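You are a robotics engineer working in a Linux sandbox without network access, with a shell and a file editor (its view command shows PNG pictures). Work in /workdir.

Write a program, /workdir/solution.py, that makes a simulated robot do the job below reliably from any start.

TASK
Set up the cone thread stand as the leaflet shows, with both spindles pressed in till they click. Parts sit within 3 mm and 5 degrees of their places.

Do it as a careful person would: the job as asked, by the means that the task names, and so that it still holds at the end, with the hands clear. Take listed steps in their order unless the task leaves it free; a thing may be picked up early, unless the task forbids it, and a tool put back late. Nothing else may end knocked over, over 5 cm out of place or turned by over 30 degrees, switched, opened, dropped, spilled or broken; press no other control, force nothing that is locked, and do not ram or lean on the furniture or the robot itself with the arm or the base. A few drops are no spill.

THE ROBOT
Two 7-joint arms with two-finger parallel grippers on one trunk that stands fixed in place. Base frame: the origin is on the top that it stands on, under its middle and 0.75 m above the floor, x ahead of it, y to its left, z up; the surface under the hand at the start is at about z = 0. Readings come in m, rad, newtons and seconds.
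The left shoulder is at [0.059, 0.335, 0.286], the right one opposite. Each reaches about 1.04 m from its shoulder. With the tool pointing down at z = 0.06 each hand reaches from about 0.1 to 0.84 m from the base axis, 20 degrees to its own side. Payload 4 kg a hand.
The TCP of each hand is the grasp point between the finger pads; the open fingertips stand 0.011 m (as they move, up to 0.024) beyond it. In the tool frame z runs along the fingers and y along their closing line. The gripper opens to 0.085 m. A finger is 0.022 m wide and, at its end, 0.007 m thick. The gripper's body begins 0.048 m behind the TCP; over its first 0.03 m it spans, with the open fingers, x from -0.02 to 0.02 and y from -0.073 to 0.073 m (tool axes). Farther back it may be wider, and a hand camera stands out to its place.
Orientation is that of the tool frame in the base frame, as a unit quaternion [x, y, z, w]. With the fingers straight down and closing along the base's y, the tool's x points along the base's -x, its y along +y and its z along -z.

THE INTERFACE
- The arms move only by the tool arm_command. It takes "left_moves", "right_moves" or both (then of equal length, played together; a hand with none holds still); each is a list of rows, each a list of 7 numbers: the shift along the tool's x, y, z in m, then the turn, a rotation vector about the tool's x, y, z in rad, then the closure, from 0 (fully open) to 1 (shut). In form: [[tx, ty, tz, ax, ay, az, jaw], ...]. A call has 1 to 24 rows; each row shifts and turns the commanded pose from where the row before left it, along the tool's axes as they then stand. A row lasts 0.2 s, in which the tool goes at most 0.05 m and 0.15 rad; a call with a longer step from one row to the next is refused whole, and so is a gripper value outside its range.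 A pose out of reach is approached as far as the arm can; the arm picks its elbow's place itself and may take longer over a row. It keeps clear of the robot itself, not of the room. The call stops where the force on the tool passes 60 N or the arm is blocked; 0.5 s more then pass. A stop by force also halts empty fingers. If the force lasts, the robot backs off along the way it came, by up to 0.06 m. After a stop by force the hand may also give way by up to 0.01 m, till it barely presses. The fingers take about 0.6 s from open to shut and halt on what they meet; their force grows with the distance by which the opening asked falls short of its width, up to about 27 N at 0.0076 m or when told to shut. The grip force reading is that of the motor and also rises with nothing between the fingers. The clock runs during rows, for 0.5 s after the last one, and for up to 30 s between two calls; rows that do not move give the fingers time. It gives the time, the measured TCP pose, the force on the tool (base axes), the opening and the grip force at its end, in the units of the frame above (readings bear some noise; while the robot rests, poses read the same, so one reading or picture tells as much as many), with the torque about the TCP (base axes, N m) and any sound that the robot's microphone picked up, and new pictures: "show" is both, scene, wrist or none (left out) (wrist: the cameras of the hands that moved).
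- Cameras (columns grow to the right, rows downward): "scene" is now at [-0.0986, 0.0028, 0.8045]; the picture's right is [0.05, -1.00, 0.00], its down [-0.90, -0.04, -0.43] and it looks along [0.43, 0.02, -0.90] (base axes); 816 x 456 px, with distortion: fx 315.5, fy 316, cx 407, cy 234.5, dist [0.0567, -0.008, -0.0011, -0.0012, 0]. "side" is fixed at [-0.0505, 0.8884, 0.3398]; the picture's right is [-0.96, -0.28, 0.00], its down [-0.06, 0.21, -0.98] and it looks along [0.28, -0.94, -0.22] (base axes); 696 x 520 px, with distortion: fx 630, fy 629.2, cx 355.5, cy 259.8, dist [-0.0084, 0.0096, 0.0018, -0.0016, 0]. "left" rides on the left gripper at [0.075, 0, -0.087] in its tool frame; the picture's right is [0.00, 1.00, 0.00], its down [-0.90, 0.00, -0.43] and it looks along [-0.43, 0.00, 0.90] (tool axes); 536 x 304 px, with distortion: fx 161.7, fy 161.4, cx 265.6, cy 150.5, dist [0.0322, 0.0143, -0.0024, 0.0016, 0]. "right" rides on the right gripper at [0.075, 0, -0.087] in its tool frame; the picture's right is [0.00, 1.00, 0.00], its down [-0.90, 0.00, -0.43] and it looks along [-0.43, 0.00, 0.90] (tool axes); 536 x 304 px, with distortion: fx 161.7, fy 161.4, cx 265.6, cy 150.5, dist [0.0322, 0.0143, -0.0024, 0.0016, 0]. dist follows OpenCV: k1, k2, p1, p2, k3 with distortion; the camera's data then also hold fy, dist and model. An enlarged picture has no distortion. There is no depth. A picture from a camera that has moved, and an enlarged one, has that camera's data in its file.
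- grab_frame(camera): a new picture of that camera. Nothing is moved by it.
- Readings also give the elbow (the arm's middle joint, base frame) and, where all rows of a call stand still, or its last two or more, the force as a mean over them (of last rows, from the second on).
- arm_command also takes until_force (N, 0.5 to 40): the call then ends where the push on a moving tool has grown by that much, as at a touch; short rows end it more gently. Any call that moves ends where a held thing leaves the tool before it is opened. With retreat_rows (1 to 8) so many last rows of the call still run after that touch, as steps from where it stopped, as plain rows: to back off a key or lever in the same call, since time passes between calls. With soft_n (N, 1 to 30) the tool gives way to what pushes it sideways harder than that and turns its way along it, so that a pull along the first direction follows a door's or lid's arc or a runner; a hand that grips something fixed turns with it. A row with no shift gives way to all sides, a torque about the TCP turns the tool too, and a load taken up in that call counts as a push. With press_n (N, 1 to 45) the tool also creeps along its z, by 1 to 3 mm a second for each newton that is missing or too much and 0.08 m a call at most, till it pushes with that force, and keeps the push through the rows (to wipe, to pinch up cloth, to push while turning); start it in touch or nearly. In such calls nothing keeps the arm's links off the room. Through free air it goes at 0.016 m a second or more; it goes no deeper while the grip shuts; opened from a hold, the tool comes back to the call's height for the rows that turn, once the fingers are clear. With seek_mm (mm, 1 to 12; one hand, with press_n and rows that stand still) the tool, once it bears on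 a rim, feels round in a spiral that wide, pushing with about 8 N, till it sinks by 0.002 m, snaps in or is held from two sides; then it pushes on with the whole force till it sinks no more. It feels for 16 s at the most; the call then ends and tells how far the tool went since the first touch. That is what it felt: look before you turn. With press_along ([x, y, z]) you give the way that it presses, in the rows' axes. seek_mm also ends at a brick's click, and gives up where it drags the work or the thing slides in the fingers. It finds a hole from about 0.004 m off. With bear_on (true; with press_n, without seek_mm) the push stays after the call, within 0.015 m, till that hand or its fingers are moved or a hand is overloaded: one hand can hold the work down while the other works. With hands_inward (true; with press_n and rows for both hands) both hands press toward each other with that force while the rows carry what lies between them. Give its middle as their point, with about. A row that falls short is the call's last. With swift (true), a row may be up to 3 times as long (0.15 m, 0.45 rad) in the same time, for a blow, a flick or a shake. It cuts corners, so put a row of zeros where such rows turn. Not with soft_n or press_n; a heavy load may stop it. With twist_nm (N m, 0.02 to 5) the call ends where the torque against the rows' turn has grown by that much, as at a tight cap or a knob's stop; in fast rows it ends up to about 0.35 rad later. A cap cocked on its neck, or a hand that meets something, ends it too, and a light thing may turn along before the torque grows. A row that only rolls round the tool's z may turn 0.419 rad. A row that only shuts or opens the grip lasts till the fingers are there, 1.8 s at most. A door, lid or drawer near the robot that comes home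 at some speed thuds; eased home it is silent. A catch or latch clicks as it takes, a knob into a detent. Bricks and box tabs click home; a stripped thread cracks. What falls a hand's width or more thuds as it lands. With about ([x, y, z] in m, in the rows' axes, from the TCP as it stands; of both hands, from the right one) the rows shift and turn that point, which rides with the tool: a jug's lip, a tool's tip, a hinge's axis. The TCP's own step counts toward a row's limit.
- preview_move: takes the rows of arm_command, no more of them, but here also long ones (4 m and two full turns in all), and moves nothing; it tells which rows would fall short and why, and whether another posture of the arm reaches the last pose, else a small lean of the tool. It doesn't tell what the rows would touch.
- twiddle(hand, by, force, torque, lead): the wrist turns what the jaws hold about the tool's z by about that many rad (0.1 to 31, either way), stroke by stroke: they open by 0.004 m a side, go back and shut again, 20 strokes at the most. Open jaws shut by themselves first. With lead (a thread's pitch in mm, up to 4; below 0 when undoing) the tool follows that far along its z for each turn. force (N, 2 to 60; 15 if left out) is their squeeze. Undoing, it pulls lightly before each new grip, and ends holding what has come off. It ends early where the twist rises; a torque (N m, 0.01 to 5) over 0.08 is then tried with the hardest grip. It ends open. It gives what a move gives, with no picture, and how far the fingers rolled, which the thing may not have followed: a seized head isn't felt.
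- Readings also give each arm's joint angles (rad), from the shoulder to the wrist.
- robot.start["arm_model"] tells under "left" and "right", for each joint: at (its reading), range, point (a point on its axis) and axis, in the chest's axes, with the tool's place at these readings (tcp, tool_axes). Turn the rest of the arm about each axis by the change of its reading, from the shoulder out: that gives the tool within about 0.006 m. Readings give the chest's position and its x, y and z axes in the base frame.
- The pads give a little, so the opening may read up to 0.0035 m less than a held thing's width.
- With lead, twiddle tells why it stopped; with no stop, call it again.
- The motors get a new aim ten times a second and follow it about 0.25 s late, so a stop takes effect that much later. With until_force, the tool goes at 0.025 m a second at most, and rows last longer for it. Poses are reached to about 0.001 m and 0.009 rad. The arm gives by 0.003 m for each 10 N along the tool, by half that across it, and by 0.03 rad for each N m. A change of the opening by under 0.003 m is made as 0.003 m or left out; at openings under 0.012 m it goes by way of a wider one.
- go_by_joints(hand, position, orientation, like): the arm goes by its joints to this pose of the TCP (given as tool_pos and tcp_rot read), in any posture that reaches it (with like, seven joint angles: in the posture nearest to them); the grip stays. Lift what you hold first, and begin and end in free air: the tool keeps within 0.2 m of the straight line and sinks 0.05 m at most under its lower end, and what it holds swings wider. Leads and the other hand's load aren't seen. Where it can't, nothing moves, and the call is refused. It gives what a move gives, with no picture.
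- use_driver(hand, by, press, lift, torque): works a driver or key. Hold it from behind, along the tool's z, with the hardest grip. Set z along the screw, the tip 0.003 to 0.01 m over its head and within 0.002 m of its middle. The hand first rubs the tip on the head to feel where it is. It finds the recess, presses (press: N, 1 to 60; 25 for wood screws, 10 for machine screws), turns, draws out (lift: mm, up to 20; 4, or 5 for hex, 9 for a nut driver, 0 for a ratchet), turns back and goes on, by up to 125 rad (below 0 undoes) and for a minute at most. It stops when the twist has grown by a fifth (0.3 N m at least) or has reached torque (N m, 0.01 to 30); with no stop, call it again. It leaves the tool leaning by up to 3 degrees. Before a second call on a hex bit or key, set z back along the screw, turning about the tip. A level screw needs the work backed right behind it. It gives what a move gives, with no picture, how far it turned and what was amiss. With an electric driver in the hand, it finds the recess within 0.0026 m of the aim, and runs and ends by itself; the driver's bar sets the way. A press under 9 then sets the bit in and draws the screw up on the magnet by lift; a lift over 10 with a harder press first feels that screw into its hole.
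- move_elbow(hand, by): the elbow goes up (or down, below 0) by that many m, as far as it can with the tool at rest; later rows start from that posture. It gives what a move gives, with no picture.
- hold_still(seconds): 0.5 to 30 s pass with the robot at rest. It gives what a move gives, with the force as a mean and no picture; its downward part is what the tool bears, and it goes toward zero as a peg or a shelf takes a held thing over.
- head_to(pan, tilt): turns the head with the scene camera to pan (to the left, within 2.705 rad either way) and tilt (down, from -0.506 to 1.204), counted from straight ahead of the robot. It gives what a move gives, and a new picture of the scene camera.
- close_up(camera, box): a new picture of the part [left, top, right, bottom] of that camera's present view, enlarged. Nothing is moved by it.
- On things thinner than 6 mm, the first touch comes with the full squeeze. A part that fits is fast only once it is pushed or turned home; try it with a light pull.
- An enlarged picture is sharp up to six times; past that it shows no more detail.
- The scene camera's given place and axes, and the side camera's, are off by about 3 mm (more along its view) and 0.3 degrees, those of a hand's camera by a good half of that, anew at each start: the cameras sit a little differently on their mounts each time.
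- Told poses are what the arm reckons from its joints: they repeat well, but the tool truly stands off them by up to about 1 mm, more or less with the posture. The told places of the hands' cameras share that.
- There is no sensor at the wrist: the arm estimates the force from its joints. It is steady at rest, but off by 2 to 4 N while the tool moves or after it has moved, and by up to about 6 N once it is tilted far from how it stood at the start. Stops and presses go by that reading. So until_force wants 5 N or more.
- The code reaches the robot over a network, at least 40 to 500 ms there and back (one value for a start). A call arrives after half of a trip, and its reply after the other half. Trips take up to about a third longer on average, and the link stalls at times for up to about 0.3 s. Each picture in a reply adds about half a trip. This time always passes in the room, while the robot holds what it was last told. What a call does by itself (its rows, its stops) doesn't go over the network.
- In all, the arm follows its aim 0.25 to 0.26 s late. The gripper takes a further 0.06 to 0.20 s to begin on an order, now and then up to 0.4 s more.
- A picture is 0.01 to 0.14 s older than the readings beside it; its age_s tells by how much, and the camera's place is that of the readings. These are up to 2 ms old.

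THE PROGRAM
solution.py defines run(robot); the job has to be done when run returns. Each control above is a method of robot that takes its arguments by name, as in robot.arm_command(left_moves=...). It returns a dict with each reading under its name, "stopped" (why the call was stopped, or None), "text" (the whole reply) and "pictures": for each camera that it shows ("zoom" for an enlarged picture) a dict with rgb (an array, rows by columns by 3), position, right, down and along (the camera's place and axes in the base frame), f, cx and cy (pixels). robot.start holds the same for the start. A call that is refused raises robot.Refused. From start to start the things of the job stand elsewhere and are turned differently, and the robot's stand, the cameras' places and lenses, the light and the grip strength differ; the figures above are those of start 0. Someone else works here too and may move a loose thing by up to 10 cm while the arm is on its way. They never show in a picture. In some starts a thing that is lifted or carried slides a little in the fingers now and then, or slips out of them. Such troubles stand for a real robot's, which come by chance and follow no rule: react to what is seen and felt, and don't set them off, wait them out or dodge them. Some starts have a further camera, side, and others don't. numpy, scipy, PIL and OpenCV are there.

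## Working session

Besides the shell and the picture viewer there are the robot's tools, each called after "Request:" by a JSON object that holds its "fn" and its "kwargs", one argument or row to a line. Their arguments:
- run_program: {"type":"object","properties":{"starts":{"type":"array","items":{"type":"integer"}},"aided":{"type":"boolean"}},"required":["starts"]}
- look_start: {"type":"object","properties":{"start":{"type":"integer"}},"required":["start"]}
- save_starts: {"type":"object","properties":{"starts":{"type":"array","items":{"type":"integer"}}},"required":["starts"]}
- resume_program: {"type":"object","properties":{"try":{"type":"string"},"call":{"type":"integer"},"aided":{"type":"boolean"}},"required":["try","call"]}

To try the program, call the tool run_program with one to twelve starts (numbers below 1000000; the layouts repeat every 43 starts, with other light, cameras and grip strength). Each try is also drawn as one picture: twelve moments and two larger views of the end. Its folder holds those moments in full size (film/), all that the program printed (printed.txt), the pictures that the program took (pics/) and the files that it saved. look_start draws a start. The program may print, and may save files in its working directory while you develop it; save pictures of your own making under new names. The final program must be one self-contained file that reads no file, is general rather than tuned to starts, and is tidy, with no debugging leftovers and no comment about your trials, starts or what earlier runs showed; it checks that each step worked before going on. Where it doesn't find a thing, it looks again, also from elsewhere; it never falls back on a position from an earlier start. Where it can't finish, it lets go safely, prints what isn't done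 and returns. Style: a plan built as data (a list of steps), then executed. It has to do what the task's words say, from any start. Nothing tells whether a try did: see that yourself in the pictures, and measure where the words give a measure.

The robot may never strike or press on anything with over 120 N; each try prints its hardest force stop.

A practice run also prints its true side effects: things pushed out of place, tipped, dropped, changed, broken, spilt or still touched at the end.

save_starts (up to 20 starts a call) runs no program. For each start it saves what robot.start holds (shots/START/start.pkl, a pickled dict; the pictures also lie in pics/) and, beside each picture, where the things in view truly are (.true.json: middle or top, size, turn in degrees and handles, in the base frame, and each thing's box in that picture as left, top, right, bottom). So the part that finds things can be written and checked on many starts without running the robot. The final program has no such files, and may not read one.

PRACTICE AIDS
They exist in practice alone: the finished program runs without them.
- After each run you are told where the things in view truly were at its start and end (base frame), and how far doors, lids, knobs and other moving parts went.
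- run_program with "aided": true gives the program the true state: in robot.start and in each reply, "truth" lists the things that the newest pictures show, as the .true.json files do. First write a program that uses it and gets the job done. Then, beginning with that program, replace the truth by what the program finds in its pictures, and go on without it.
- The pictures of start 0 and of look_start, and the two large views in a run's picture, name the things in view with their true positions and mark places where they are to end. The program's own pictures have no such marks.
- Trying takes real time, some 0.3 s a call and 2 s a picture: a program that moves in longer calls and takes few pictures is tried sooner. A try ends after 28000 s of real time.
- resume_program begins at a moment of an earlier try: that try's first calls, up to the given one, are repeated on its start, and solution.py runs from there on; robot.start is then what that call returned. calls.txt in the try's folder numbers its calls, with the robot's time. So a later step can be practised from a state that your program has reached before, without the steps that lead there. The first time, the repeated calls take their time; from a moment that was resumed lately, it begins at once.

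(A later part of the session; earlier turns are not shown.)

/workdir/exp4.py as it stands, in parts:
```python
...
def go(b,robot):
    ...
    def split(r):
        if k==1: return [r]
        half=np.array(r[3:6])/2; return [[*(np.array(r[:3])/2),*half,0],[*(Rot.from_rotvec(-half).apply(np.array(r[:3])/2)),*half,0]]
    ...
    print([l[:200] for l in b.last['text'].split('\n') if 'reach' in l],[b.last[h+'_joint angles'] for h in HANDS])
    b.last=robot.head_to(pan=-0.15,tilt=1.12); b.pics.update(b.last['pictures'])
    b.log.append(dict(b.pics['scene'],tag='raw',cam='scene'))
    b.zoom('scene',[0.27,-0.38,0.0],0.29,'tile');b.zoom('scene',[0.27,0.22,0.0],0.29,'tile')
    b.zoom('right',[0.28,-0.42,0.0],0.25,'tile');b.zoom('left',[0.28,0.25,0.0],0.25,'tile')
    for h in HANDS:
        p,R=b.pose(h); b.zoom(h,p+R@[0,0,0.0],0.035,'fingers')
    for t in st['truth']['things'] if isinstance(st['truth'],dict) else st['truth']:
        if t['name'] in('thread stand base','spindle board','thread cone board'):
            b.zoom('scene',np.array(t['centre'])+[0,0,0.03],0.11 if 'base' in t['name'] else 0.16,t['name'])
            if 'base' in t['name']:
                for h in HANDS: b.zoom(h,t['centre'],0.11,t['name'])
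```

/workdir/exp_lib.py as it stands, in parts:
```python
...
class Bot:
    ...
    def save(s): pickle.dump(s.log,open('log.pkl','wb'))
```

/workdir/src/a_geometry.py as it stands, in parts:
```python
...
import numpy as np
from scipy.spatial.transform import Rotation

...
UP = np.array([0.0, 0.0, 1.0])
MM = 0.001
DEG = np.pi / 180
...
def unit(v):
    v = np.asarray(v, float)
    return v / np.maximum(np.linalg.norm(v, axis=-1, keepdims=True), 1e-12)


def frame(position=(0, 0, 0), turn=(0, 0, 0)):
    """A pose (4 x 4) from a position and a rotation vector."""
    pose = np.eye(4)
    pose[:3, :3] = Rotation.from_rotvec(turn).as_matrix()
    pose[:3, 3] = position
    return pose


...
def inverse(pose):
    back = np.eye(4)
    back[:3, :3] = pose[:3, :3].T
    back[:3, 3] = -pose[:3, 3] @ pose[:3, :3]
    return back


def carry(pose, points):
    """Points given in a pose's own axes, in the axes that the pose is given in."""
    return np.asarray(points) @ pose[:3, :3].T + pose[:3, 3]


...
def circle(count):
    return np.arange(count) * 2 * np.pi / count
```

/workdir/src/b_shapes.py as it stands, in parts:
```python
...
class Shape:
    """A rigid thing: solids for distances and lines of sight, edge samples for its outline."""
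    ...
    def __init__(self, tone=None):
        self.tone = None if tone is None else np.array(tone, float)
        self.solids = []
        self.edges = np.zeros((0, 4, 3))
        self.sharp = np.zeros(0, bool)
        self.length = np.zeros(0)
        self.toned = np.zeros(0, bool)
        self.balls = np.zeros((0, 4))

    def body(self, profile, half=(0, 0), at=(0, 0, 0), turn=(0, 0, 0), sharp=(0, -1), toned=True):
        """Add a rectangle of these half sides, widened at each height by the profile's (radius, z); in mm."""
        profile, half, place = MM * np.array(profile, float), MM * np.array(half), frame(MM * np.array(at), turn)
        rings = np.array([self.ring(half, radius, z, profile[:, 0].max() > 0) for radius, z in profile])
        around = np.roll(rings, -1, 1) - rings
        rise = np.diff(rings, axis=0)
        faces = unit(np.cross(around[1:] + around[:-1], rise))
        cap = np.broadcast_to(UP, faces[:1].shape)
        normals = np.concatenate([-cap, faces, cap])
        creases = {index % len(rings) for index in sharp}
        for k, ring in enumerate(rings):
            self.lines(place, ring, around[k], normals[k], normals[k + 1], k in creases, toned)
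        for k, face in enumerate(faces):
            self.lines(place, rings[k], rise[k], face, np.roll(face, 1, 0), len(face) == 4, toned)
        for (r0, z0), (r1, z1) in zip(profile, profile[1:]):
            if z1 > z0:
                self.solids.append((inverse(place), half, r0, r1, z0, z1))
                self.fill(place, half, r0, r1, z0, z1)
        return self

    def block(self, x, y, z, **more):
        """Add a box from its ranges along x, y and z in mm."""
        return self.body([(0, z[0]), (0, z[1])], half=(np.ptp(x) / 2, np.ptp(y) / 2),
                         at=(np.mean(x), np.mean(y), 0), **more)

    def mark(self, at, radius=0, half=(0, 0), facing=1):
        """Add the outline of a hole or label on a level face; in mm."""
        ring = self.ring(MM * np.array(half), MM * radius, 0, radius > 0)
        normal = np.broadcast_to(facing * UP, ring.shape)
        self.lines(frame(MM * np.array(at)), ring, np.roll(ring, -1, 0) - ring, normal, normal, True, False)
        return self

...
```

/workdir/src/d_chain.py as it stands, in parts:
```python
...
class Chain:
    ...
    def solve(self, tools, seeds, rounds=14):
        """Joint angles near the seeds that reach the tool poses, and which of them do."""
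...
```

```bash
cd /workdir; python3 - <<'E'
s=open('src/b_shapes.py').read()
s=s.replace("""        self.solids = []
""","""        self.solids = []
        self.hulls = []
""")
s=s.replace("""        for (r0, z0), (r1, z1) in zip(profile, profile[1:]):
            if z1 > z0:
                self.solids.append((inverse(place), half, r0, r1, z0, z1))
""","""        for k, ((r0, z0), (r1, z1)) in enumerate(zip(profile, profile[1:])):
            if z1 > z0:
                self.solids.append((inverse(place), half, r0, r1, z0, z1))
                self.hulls.append(carry(place, rings[k:k + 2].reshape(-1, 3)))
""")
s+='''

@dataclass(eq=False)
class Thing:
    """A shape at a pose."""
    shape: Shape
    pose: np.ndarray

    def distance(self, points):
        return self.shape.distance(carry(inverse(self.pose), points))
'''
open('src/b_shapes.py','w').write(s)
E
cat > src/c_vision.py <<'E'


# ---------------------------------------------------------------- pictures

class View:
    """An enlarged picture, the camera's pose, and what stands between the camera and the table."""

    def __init__(self, camera, picture, pose, doubt):
        self.camera = camera
        self.rgb = picture["rgb"].astype(np.float32)
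        self.focal = picture["f"]
        self.centre = np.array([picture["cx"], picture["cy"]])
        self.size = np.array(self.rgb.shape[1::-1])
        self.pose = pose
        self.doubt = doubt
        self.screen = np.full(self.rgb.shape[:2], np.inf, np.float32)

    def project(self, points):
        local = (points - self.pose[:3, 3]) @ self.pose[:3, :3]
        depth = np.maximum(local[..., 2], MM)
        return self.focal * local[..., :2] / depth[..., None] + self.centre, depth

    def screened(self, things):
        """The depth, pixel by pixel, behind which the robot or these things hide everything."""
        screen = self.screen.copy()
        solids = [self.project(carry(thing.pose, hull)) for thing in things for hull in thing.shape.hulls]
        for pixels, depth in sorted(solids, key=lambda solid: -solid[1].min()):
            ahead = depth > 0.01
            if ahead.sum() > 3:
                hull = cv2.convexHull(np.clip(pixels[ahead], -20000, 20000).astype(np.int32))
                cv2.fillConvexPoly(screen, hull, float(depth[ahead].min()))
        return np.minimum(cv2.erode(screen, np.ones((5, 5))), self.screen)

    def shows(self, points, screen):
        """Which of the points are in the picture and not hidden."""
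        pixels, depth = self.project(points)
        inside = ((pixels > 3) & (pixels < self.size - 4)).all(-1)
        column, row = np.moveaxis(np.clip(pixels, 0, self.size - 1).astype(int), -1, 0)
        return inside & (depth < screen[row, column])


def sample(image, pixels):
    """An image's values at a grid (rows, columns, 2) of pixel positions."""
    return cv2.remap(image, pixels.astype(np.float32), None, cv2.INTER_LINEAR, borderMode=cv2.BORDER_REPLICATE)


@dataclass
class Outline:
    """The edges of a shape that a camera would see, as weighted samples."""
    points: np.ndarray
    across: np.ndarray
    weight: np.ndarray
    rim: np.ndarray

    @classmethod
    def of(cls, shape, pose, view, most=260):
        eye = carry(inverse(pose), view.pose[:3, 3])
        rays = unit(eye - shape.edges[:, 0])
        facing = np.einsum("nfk,nk->nf", shape.edges[:, 2:], rays) > 0
        rim = facing[:, 0] != facing[:, 1]
        pick = np.flatnonzero(rim | (shape.sharp & facing[:, 0]))
        steps = np.geomspace(1.5 * MM, 0.12, 16)[:, None, None]
        pick = pick[shape.distance(shape.edges[pick, 0] + steps * rays[pick]).min(0) > -0.25 * MM]
        points = carry(pose, shape.edges[pick, 0])
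        directions = shape.edges[pick, 1:] @ pose[:3, :3].T
        pixels = view.project(points)[0]
        along = view.project(points + MM * directions[:, 0])[0] - pixels
        outward = view.project(points + MM * (directions[:, 1] + directions[:, 2]))[0] - pixels
        across = unit(along)[:, ::-1] * [1, -1]
        across *= np.where((across * outward).sum(1) < 0, -1, 1)[:, None]
        run = np.cumsum(np.linalg.norm(along, axis=1) * shape.length[pick] / MM)
        kept, repeats = np.unique(np.searchsorted(run, (np.arange(most) + 0.5) * run[-1] / most), return_counts=True)
        return cls(points[kept], across[kept], repeats * run[-1] / most, (rim & shape.toned)[pick[kept]])

    def part(self, keep):
        return Outline(self.points[keep], self.across[keep], self.weight[keep], self.rim[keep])


def edges_near(view, outline, reach):
    """Offsets (pixels) and strengths (0 to 1) of the clearest edges across each sample of an outline."""
    offsets = np.arange(-reach - 8, reach + 9.0)
    line = view.project(outline.points)[0][:, None] + offsets[:, None] * outline.across[:, None]
    along = (outline.across[:, ::-1] * [1, -1])[:, None]
    strips = np.stack([sample(view.rgb, line + step * along) for step in (-3, -1.5, 0, 1.5, 3)])
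    colour = strips.mean(0)
    slope = gaussian_filter1d(colour, 1.0, axis=1, order=1) - gaussian_filter1d(colour, 3.0, axis=1, order=1)
    crossing = gaussian_filter1d(strips[3:].mean(0) - strips[:2].mean(0), 1.0, axis=1) / 4.5
    level = gaussian_filter1d(colour.mean(2), 2.0, axis=1) + 60
    slope, crossing = (np.linalg.norm(each, axis=2) / level for each in (slope, crossing))
    noise = max(np.percentile(slope, 35), 0.0012)
    before, here, after = slope[:, 7:-9], slope[:, 8:-8], slope[:, 9:-7]
    strength = np.clip(np.log(np.maximum(here, 1e-6) / (2 * noise)) / np.log(10), 0, 1)
    strength *= ((here > before) & (here >= after)) / (1 + (0.7 * crossing[:, 8:-8] / (here + 1e-6)) ** 4)
    strength *= here > 0.4 * maximum_filter1d(slope, 9, axis=1)[:, 8:-8]
    place = offsets[8:-8] + np.clip((after - before) / np.maximum(4 * here - 2 * before - 2 * after, 1e-9), -0.5, 0.5)
    best = np.argsort(-strength, axis=1)[:, :min(6, 2 + reach // 5)]
    return np.take_along_axis(place, best, 1), np.take_along_axis(strength, best, 1)


@dataclass
class Play:
    """How far a pose may be off: shifts (mm) and turns (degrees) along and about the axes of a pivot."""
    shift: tuple
    turn: tuple
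    pivot: np.ndarray

    @property
    def scale(self):
        return np.concatenate([MM * np.array(self.shift), DEG * np.array(self.turn)])

    def moved(self, pose, amounts):
        return self.pivot @ frame(*(amounts * self.scale).reshape(2, 3)) @ inverse(self.pivot) @ pose


@dataclass
class Match:
    """A fitted pose, with the share of its outline that each view shows and how well that lies on edges."""
    pose: np.ndarray
    shown: np.ndarray
    agreed: np.ndarray
    spread: np.ndarray

    @property
    def quality(self):
        return float(self.agreed @ self.shown / max(self.shown.sum(), 0.35))


def climb(slopes, places, strengths, starts, widths):
    """From each start, the nearest amounts at which the outline lies on edges; the best of them and its spread."""
    amounts, count = starts, starts.shape[1]
    products = (slopes[:, :, None] * slopes[:, None]).reshape(len(slopes), -1)
    for width in widths:
        pull = strengths * np.exp(-0.5 * (((amounts @ slopes.T)[..., None] - places) / width) ** 2)
        nearest = pull.argmax(2)
        pull = np.take_along_axis(pull, nearest[..., None], 2)[..., 0]
        score = pull.sum(1) - 0.25 * (amounts ** 2).sum(1)
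        normal = (pull @ products).reshape(-1, count, count) / width + np.eye(count)
        aim = (pull * places[np.arange(len(places)), nearest]) @ slopes / width
        amounts = np.linalg.solve(normal, aim[..., None])[..., 0]
    return amounts[score.argmax()], np.linalg.inv(normal[score.argmax()])


def fit(shape, pose, views, play, others=()):
    """Move a shape, within its play, till its outline lies on the edges in the views."""
    screens = [view.screened(others) for view in views]
    amounts, spread = np.zeros(6 + 2 * len(views)), np.eye(6)
    shown, agreed = np.zeros((2, len(views)))
    for stage in range(4):
        now = play.moved(pose, amounts[:6])
        nudged = [play.moved(pose, amounts[:6] + 0.01 * step) @ inverse(now) for step in np.eye(6)]
        rows, widest = [], 1
        for index, (view, screen) in enumerate(zip(views, screens)):
            whole = Outline.of(shape, now, view)
            outline = whole.part(view.shows(whole.points, screen))
            shown[index], agreed[index] = outline.weight.sum() / whole.weight.sum(), 0
            if len(outline.points) < 8:
                continue
            pixels, depth = view.project(outline.points)
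            slopes = np.zeros((len(pixels), len(amounts)))
            for k, nudge in enumerate(nudged):
                slopes[:, k] = ((view.project(carry(nudge, outline.points))[0] - pixels) * outline.across).sum(1) / 0.01
            slopes[:, 6 + 2 * index:8 + 2 * index] = outline.across * view.doubt * view.focal / depth[:, None]
            drift = slopes[:, 6:] @ amounts[6:]
            reach = np.clip(2.5 * np.linalg.norm(slopes, axis=1).max(), 5, 70) if stage == 0 else 7 - stage
            widest = max(widest, reach)
            places, strengths = edges_near(view, outline, int(reach + np.abs(drift).max()))
            hits = (np.minimum(2 * strengths, 1) * np.exp(-0.5 * ((places - drift[:, None]) / 1.2) ** 2)).max(1)
            agreed[index] = np.average(hits, weights=outline.weight)
            strengths *= outline.weight[:, None] * min(1 / 8, 90 / whole.weight.sum())
            padding = ((0, 0), (0, 6 - places.shape[1]))
            rows.append((slopes, np.pad(places + (slopes[:, :6] @ amounts[:6])[:, None], padding),
                         np.pad(strengths, padding)))
        if not rows or stage == 3:
            break
        starts, widths = amounts[None], [2, 1.5, 1.2, 1, 1]
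        if stage == 0:
            starts = np.random.default_rng(0).normal(size=(120, len(amounts))) * np.linspace(0, 1.4, 120)[:, None]
            widths = np.geomspace(max(widest / 8, 2), 1.5, 9)
        amounts, spread = climb(*(np.concatenate(column) for column in zip(*rows)), starts, widths)
    return Match(play.moved(pose, amounts[:6]), shown, agreed, np.sqrt(np.diag(spread)[:6]) * play.scale)
E
sed -i 's/^from scipy.spatial.transform import Rotation/from scipy.ndimage import gaussian_filter1d, maximum_filter1d\nfrom scipy.spatial.transform import Rotation/' src/a_geometry.py
cat > tools/dev.py <<'E'
import glob,pickle,sys,time,os
for _f in sorted(glob.glob('/workdir/src/*.py')): exec(compile(open(_f).read(),_f,'exec'))
from PIL import Image
np.set_printoptions(precision=3,suppress=True,linewidth=170)
def campose(p):
    T=np.eye(4);T[:3,:3]=Rotation.from_matrix(np.array([p['right'],p['down'],p['along']]).T).as_matrix();T[:3,3]=p['position'];return T
def mkview(p,doubt=0.0): return View(p['cam'],p,campose(p),doubt)
def dataset(): return {int(f.split('start')[1].split('/')[0]):pickle.load(open(f,'rb')) for f in sorted(glob.glob('/workdir/runs/009_*/log.pkl')+glob.glob('/workdir/runs/010_*/log.pkl')) if 'start16' not in f}
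def truth(d,name): return [t for t in d['start']['truth'] if t['name']==name]
def tpose(t,z=0): return frame([t['centre'][0],t['centre'][1],z],UP*t['yaw']*DEG)
def overlay(view,items,k=2,crop=None,mask=False):
    im=view.rgb.astype(np.uint8).copy()
    if mask: im[np.isfinite(view.screen)]//=2
    im=cv2.resize(im,None,fx=k,fy=k,interpolation=cv2.INTER_CUBIC);allp=[]
    for shape,pose,col in items:
        o=Outline.of(shape,pose,view);px=view.project(o.points)[0];allp.append(px)
        for u in px:
            if np.abs(u).max()<5000: cv2.circle(im,tuple(int(round(c*16)) for c in (u+0.5)*k-0.5),12,col,-1,cv2.LINE_AA,4)
    if crop is not None and allp:
        px=np.concatenate(allp)*k;lo=np.maximum(px.min(0)-crop,0).astype(int);hi=(px.max(0)+crop).astype(int)
        c=im[lo[1]:max(hi[1],0),lo[0]:max(hi[0],0)]
        if c.size: im=c
    return im
def sheet(ims,path,W=1600):
    x=y=h=0;pos=[]
    for im in ims:
        if x+im.shape[1]>W and x>0: x=0;y+=h;h=0
        pos.append((x,y));x+=im.shape[1]+2;h=max(h,im.shape[0]+2)
    m=Image.new('RGB',(W,y+h))
    for im,p in zip(ims,pos): m.paste(Image.fromarray(im),p)
    m.save(path)
E
cat > /tmp/cal.py <<'E'
exec(open('/workdir/tools/dev.py').read())
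D=dataset()
W5=pickle.load(open('/workdir/runs/005_start0/log.pkl','rb'))
def base(hx=98,hy=50,r=8,top=22,hole=59,hr=4.4,bh=13,bt=34,sh=5.5,lx=30,ly=7,lc=-38,z0=2):
    return (Shape().body([(r,z0),(r,top)],half=(hx-r,hy-r)).block((-bh,bh),(-bh,bh),(top,bt)).mark((hole,0,top),hr).mark((-hole,0,top),hr)
       .mark((0,0,bt),half=(sh,sh)).mark((0,lc,top+.5),half=(lx,ly)))
def tune(build,par,cases,rounds=2,step=(0.6,0.2)):
    # cases: (view,pose,play)
    for rd in range(rounds):
        sh=build(**par);ms=[fit(sh,p,[v],pl) for v,p,pl in cases]
        print('quality',np.round([m.quality for m in ms],2))
        def sc(par):
            sh=build(**par);t=0
            for (v,_,_),m in zip(cases,ms):
                o=Outline.of(sh,m.pose,v,500);o=o.part(v.shows(o.points,v.screen));pl,st=edges_near(v,o,4)
                t+=np.average((st*np.exp(-.5*(pl/(1.5 if rd==0 else 1))**2)).max(1),weights=o.weight)
            return t
        cur=sc(par)
        for k in par:
            for s in (step[0],-step[0],step[1],-step[1]):
                for _ in range(8):
                    q=dict(par);q[k]=round(q[k]+s,2);n=sc(q)
                    if n>cur+1e-4: par,cur=q,n
                    else: break
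        print(par,cur/len(cases))
    return par,ms
if __name__=='__main__':
    cases=[]
    for s,d in list(D.items())[:8]:
        P=tpose(truth(d,'thread stand base')[0])
        for p in d['views']:
            if p['tag']=='thread stand base' and p['cam']!='right': cases.append((mkview(p),P,Play((3,3,3),(.4,.4,.6),P)))
    P=frame([0.286,0.059,0],UP*-107*DEG)
    for p in W5[:6]: cases.append((mkview(p),P,Play((2,2,2),(.4,.4,.6),P)))
    t=time.time()
    par,ms=tune(base,dict(hx=98,hy=50,r=8,top=22,hole=59,hr=4.4,bh=13,bt=34,sh=5.5,lx=30,ly=7,lc=-38,z0=2),cases)
    print(time.time()-t)
    print(np.array([(m.pose[:3,3]-c[1][:3,3])*1000 for m,c in zip(ms,cases)]).mean(0))
    sh=base(**par)
    sheet([overlay(cases[i][0],[(sh,ms[i].pose,(255,0,255))],k,20) for i,k in((0,1),(1,2),(-2,2),(-1,2))],'/tmp/o.png')
E
python3 /tmp/cal.py
```

```text
quality [0.83 0.81 0.77 0.83 0.77 0.8  0.84 0.84 0.82 0.82 0.39 0.79 0.76 0.82 0.78 0.76 0.71 0.43 0.68 0.63 0.65 0.64]
{'hx': 98, 'hy': 50, 'r': 8.4, 'top': 21.8, 'hole': 58.2, 'hr': 4.2, 'bh': 13, 'bt': 35.0, 'sh': 5.1, 'lx': 30, 'ly': 8.6, 'lc': -38, 'z0': 2.4} 0.6989157503607812
quality [0.89 0.85 0.81 0.89 0.8  0.87 0.87 0.88 0.87 0.87 0.43 0.86 0.84 0.89 0.86 0.84 0.79 0.39 0.77 0.7  0.77 0.73]
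{'hx': 98, 'hy': 50, 'r': 8.2, 'top': 21.6, 'hole': 58.2, 'hr': 4.2, 'bh': 13, 'bt': 35.4, 'sh': 5.3, 'lx': 30, 'ly': 8.2, 'lc': -38, 'z0': 2.4} 0.6904828059599001
11.359808683395386
[ 0.207  0.328 -2.42 ]
```

View /tmp/o.png

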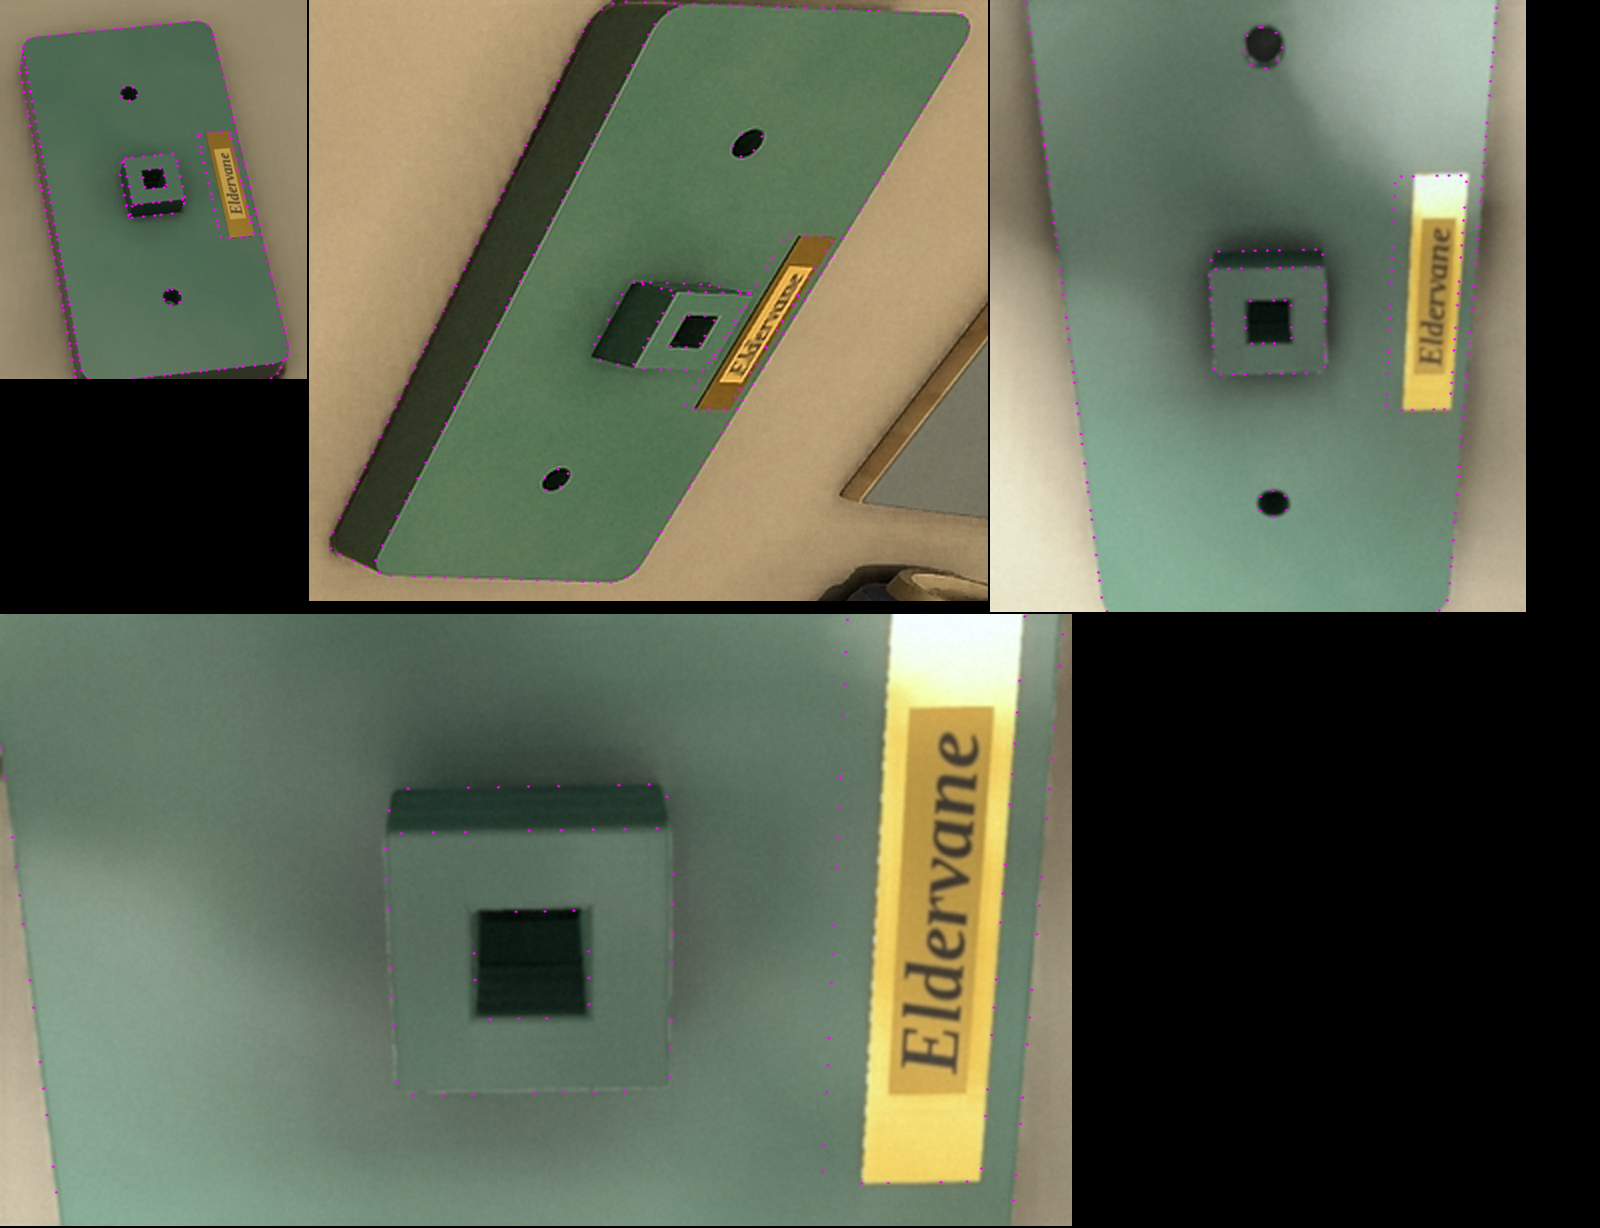

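```bash
cd /workdir && ls && wc -l src/*.py tools/*.py && cat src/a_geometry.py src/b_shapes.py
```

```text
exp1.py
exp2.py
exp3.py
exp4.py
exp_lib.py
pics
runs
shots
solution.py
src
start0
tools
   75 src/a_geometry.py
  104 src/b_shapes.py
  180 src/c_vision.py
   82 src/d_chain.py
    0 src/e_rig.py
   31 tools/dev.py
    9 tools/mont.py
  481 total
import itertools
from dataclasses import dataclass, field

import cv2
import numpy as np
from scipy.ndimage import gaussian_filter1d, maximum_filter1d
from scipy.spatial.transform import Rotation

HANDS = ("left", "right")
UP = np.array([0.0, 0.0, 1.0])
MM = 0.001
DEG = np.pi / 180


# ---------------------------------------------------------------- geometry

def unit(v):
    v = np.asarray(v, float)
    return v / np.maximum(np.linalg.norm(v, axis=-1, keepdims=True), 1e-12)


def frame(position=(0, 0, 0), turn=(0, 0, 0)):
    """A pose (4 x 4) from a position and a rotation vector."""
    pose = np.eye(4)
    pose[:3, :3] = Rotation.from_rotvec(turn).as_matrix()
    pose[:3, 3] = position
    return pose


def spun(yaw):
    return frame(turn=yaw * UP)


def inverse(pose):
    back = np.eye(4)
    back[:3, :3] = pose[:3, :3].T
    back[:3, 3] = -pose[:3, 3] @ pose[:3, :3]
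    return back


def carry(pose, points):
    """Points given in a pose's own axes, in the axes that the pose is given in."""
    return np.asarray(points) @ pose[:3, :3].T + pose[:3, 3]


def shifted(pose, by):
    return frame(by) @ pose


def turn_between(a, b):
    """The rotation vector, in a's axes, that turns pose a into pose b."""
    return Rotation.from_matrix(a[:3, :3].T @ b[:3, :3]).as_rotvec()


def apart(a, b):
    """Distance and angle between two poses."""
    return np.linalg.norm(a[:3, 3] - b[:3, 3]), np.linalg.norm(turn_between(a, b))


def blend(a, b, share):
    pose = a @ frame(turn=share * turn_between(a, b))
    pose[:3, 3] += share * (b[:3, 3] - a[:3, 3])
    return pose


def lean_of(pose):
    return float(np.arccos(np.clip(pose[2, 2], -1, 1)))


def yaw_of(pose):
    return float(np.arctan2(pose[1, 0], pose[0, 0]))


def circle(count):
    return np.arange(count) * 2 * np.pi / count


# ---------------------------------------------------------------- shapes of the things

class Shape:
    """A rigid thing: solids for distances and lines of sight, edge samples for its outline."""

    SPACING = 3 * MM

    def __init__(self, tone=None):
        self.tone = None if tone is None else np.array(tone, float)
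        self.solids = []
        self.hulls = []
        self.edges = np.zeros((0, 4, 3))
        self.sharp = np.zeros(0, bool)
        self.length = np.zeros(0)
        self.toned = np.zeros(0, bool)
        self.balls = np.zeros((0, 4))

    def body(self, profile, half=(0, 0), at=(0, 0, 0), turn=(0, 0, 0), sharp=(0, -1), toned=True):
        """Add a rectangle of these half sides, widened at each height by the profile's (radius, z); in mm."""
        profile, half, place = MM * np.array(profile, float), MM * np.array(half), frame(MM * np.array(at), turn)
        rings = np.array([self.ring(half, radius, z, profile[:, 0].max() > 0) for radius, z in profile])
        around = np.roll(rings, -1, 1) - rings
        rise = np.diff(rings, axis=0)
        faces = unit(np.cross(around[1:] + around[:-1], rise))
        cap = np.broadcast_to(UP, faces[:1].shape)
        normals = np.concatenate([-cap, faces, cap])
        creases = {index % len(rings) for index in sharp}
        for k, ring in enumerate(rings):
            self.lines(place, ring, around[k], normals[k], normals[k + 1], k in creases, toned)
        for k, face in enumerate(faces):
            self.lines(place, rings[k], rise[k], face, np.roll(face, 1, 0), len(face) == 4, toned)
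        for k, ((r0, z0), (r1, z1)) in enumerate(zip(profile, profile[1:])):
            if z1 > z0:
                self.solids.append((inverse(place), half, r0, r1, z0, z1))
                self.hulls.append(carry(place, rings[k:k + 2].reshape(-1, 3)))
                self.fill(place, half, r0, r1, z0, z1)
        return self

    def block(self, x, y, z, **more):
        """Add a box from its ranges along x, y and z in mm."""
        return self.body([(0, z[0]), (0, z[1])], half=(np.ptp(x) / 2, np.ptp(y) / 2),
                         at=(np.mean(x), np.mean(y), 0), **more)

    def mark(self, at, radius=0, half=(0, 0), facing=1):
        """Add the outline of a hole or label on a level face; in mm."""
        ring = self.ring(MM * np.array(half), MM * radius, 0, radius > 0)
        normal = np.broadcast_to(facing * UP, ring.shape)
        self.lines(frame(MM * np.array(at)), ring, np.roll(ring, -1, 0) - ring, normal, normal, True, False)
        return self

    @staticmethod
    def ring(half, radius, z, rounded):
        angles = circle(48 if rounded else 4) + (np.pi / 48 if rounded else np.pi / 4)
        outward = np.stack([np.cos(angles), np.sin(angles)], 1)
        return np.column_stack([np.sign(outward) * half + radius * outward, np.full(len(angles), z)])

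    def lines(self, place, starts, spans, faces_a, faces_b, sharp, toned):
        lengths = np.linalg.norm(spans, axis=1)
        counts = np.ceil(lengths / self.SPACING).astype(int)
        line = np.repeat(np.arange(len(counts)), counts)
        share = np.concatenate([(np.arange(count) + 0.5) / count for count in counts])
        samples = np.stack([starts[line] + share[:, None] * spans[line], unit(spans[line]),
                            faces_a[line], faces_b[line]], 1) @ place[:3, :3].T
        samples[:, 0] += place[:3, 3]
        self.edges = np.concatenate([self.edges, samples])
        self.sharp = np.append(self.sharp, np.full(len(line), sharp))
        self.toned = np.append(self.toned, np.full(len(line), toned))
        self.length = np.append(self.length, lengths[line] / counts[line])

    def fill(self, place, half, r0, r1, z0, z1):
        """Add balls (x, y, z, radius) that stand in for a solid when it moves among others."""
        sides = np.array([*(half + min(r0, r1)), (z1 - z0) / 2])
        radius = max(sides.min(), 2 * MM)
        grids = [np.linspace(radius - side, side - radius, int(np.ceil(2 * (side - radius) / max(radius, 6 * MM))) + 1)
                 if side > radius else [0.0] for side in sides]
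        centres = np.array(list(itertools.product(*grids))) + (z0 + z1) / 2 * UP
        slack = np.linalg.norm(np.maximum(np.abs(centres[:, :2]) - half, 0), axis=1) - max(r0, r1)
        centres = centres[slack <= 0]
        self.balls = np.concatenate([self.balls, np.column_stack([carry(place, centres), [radius] * len(centres)])])

    def distance(self, points):
        """Signed distance of points, given in the shape's own axes."""
        nearest = np.inf
        for back, half, r0, r1, z0, z1 in self.solids:
            x, y, z = np.moveaxis(carry(back, points), -1, 0)
            dx, dy = np.abs(x) - half[0], np.abs(y) - half[1]
            side = np.hypot(np.maximum(dx, 0), np.maximum(dy, 0)) + np.minimum(np.maximum(dx, dy), 0)
            side -= r0 + (r1 - r0) * np.clip((z - z0) / (z1 - z0), 0, 1)
            end = np.maximum(z0 - z, z - z1)
            outside = np.hypot(np.maximum(side, 0), np.maximum(end, 0))
            nearest = np.minimum(nearest, outside + np.minimum(np.maximum(side, end), 0))
        return nearest


@dataclass(eq=False)
class Thing:
    """A shape at a pose."""
    shape: Shape
    pose: np.ndarray

    def distance(self, points):
        return self.shape.distance(carry(inverse(self.pose), points))
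```

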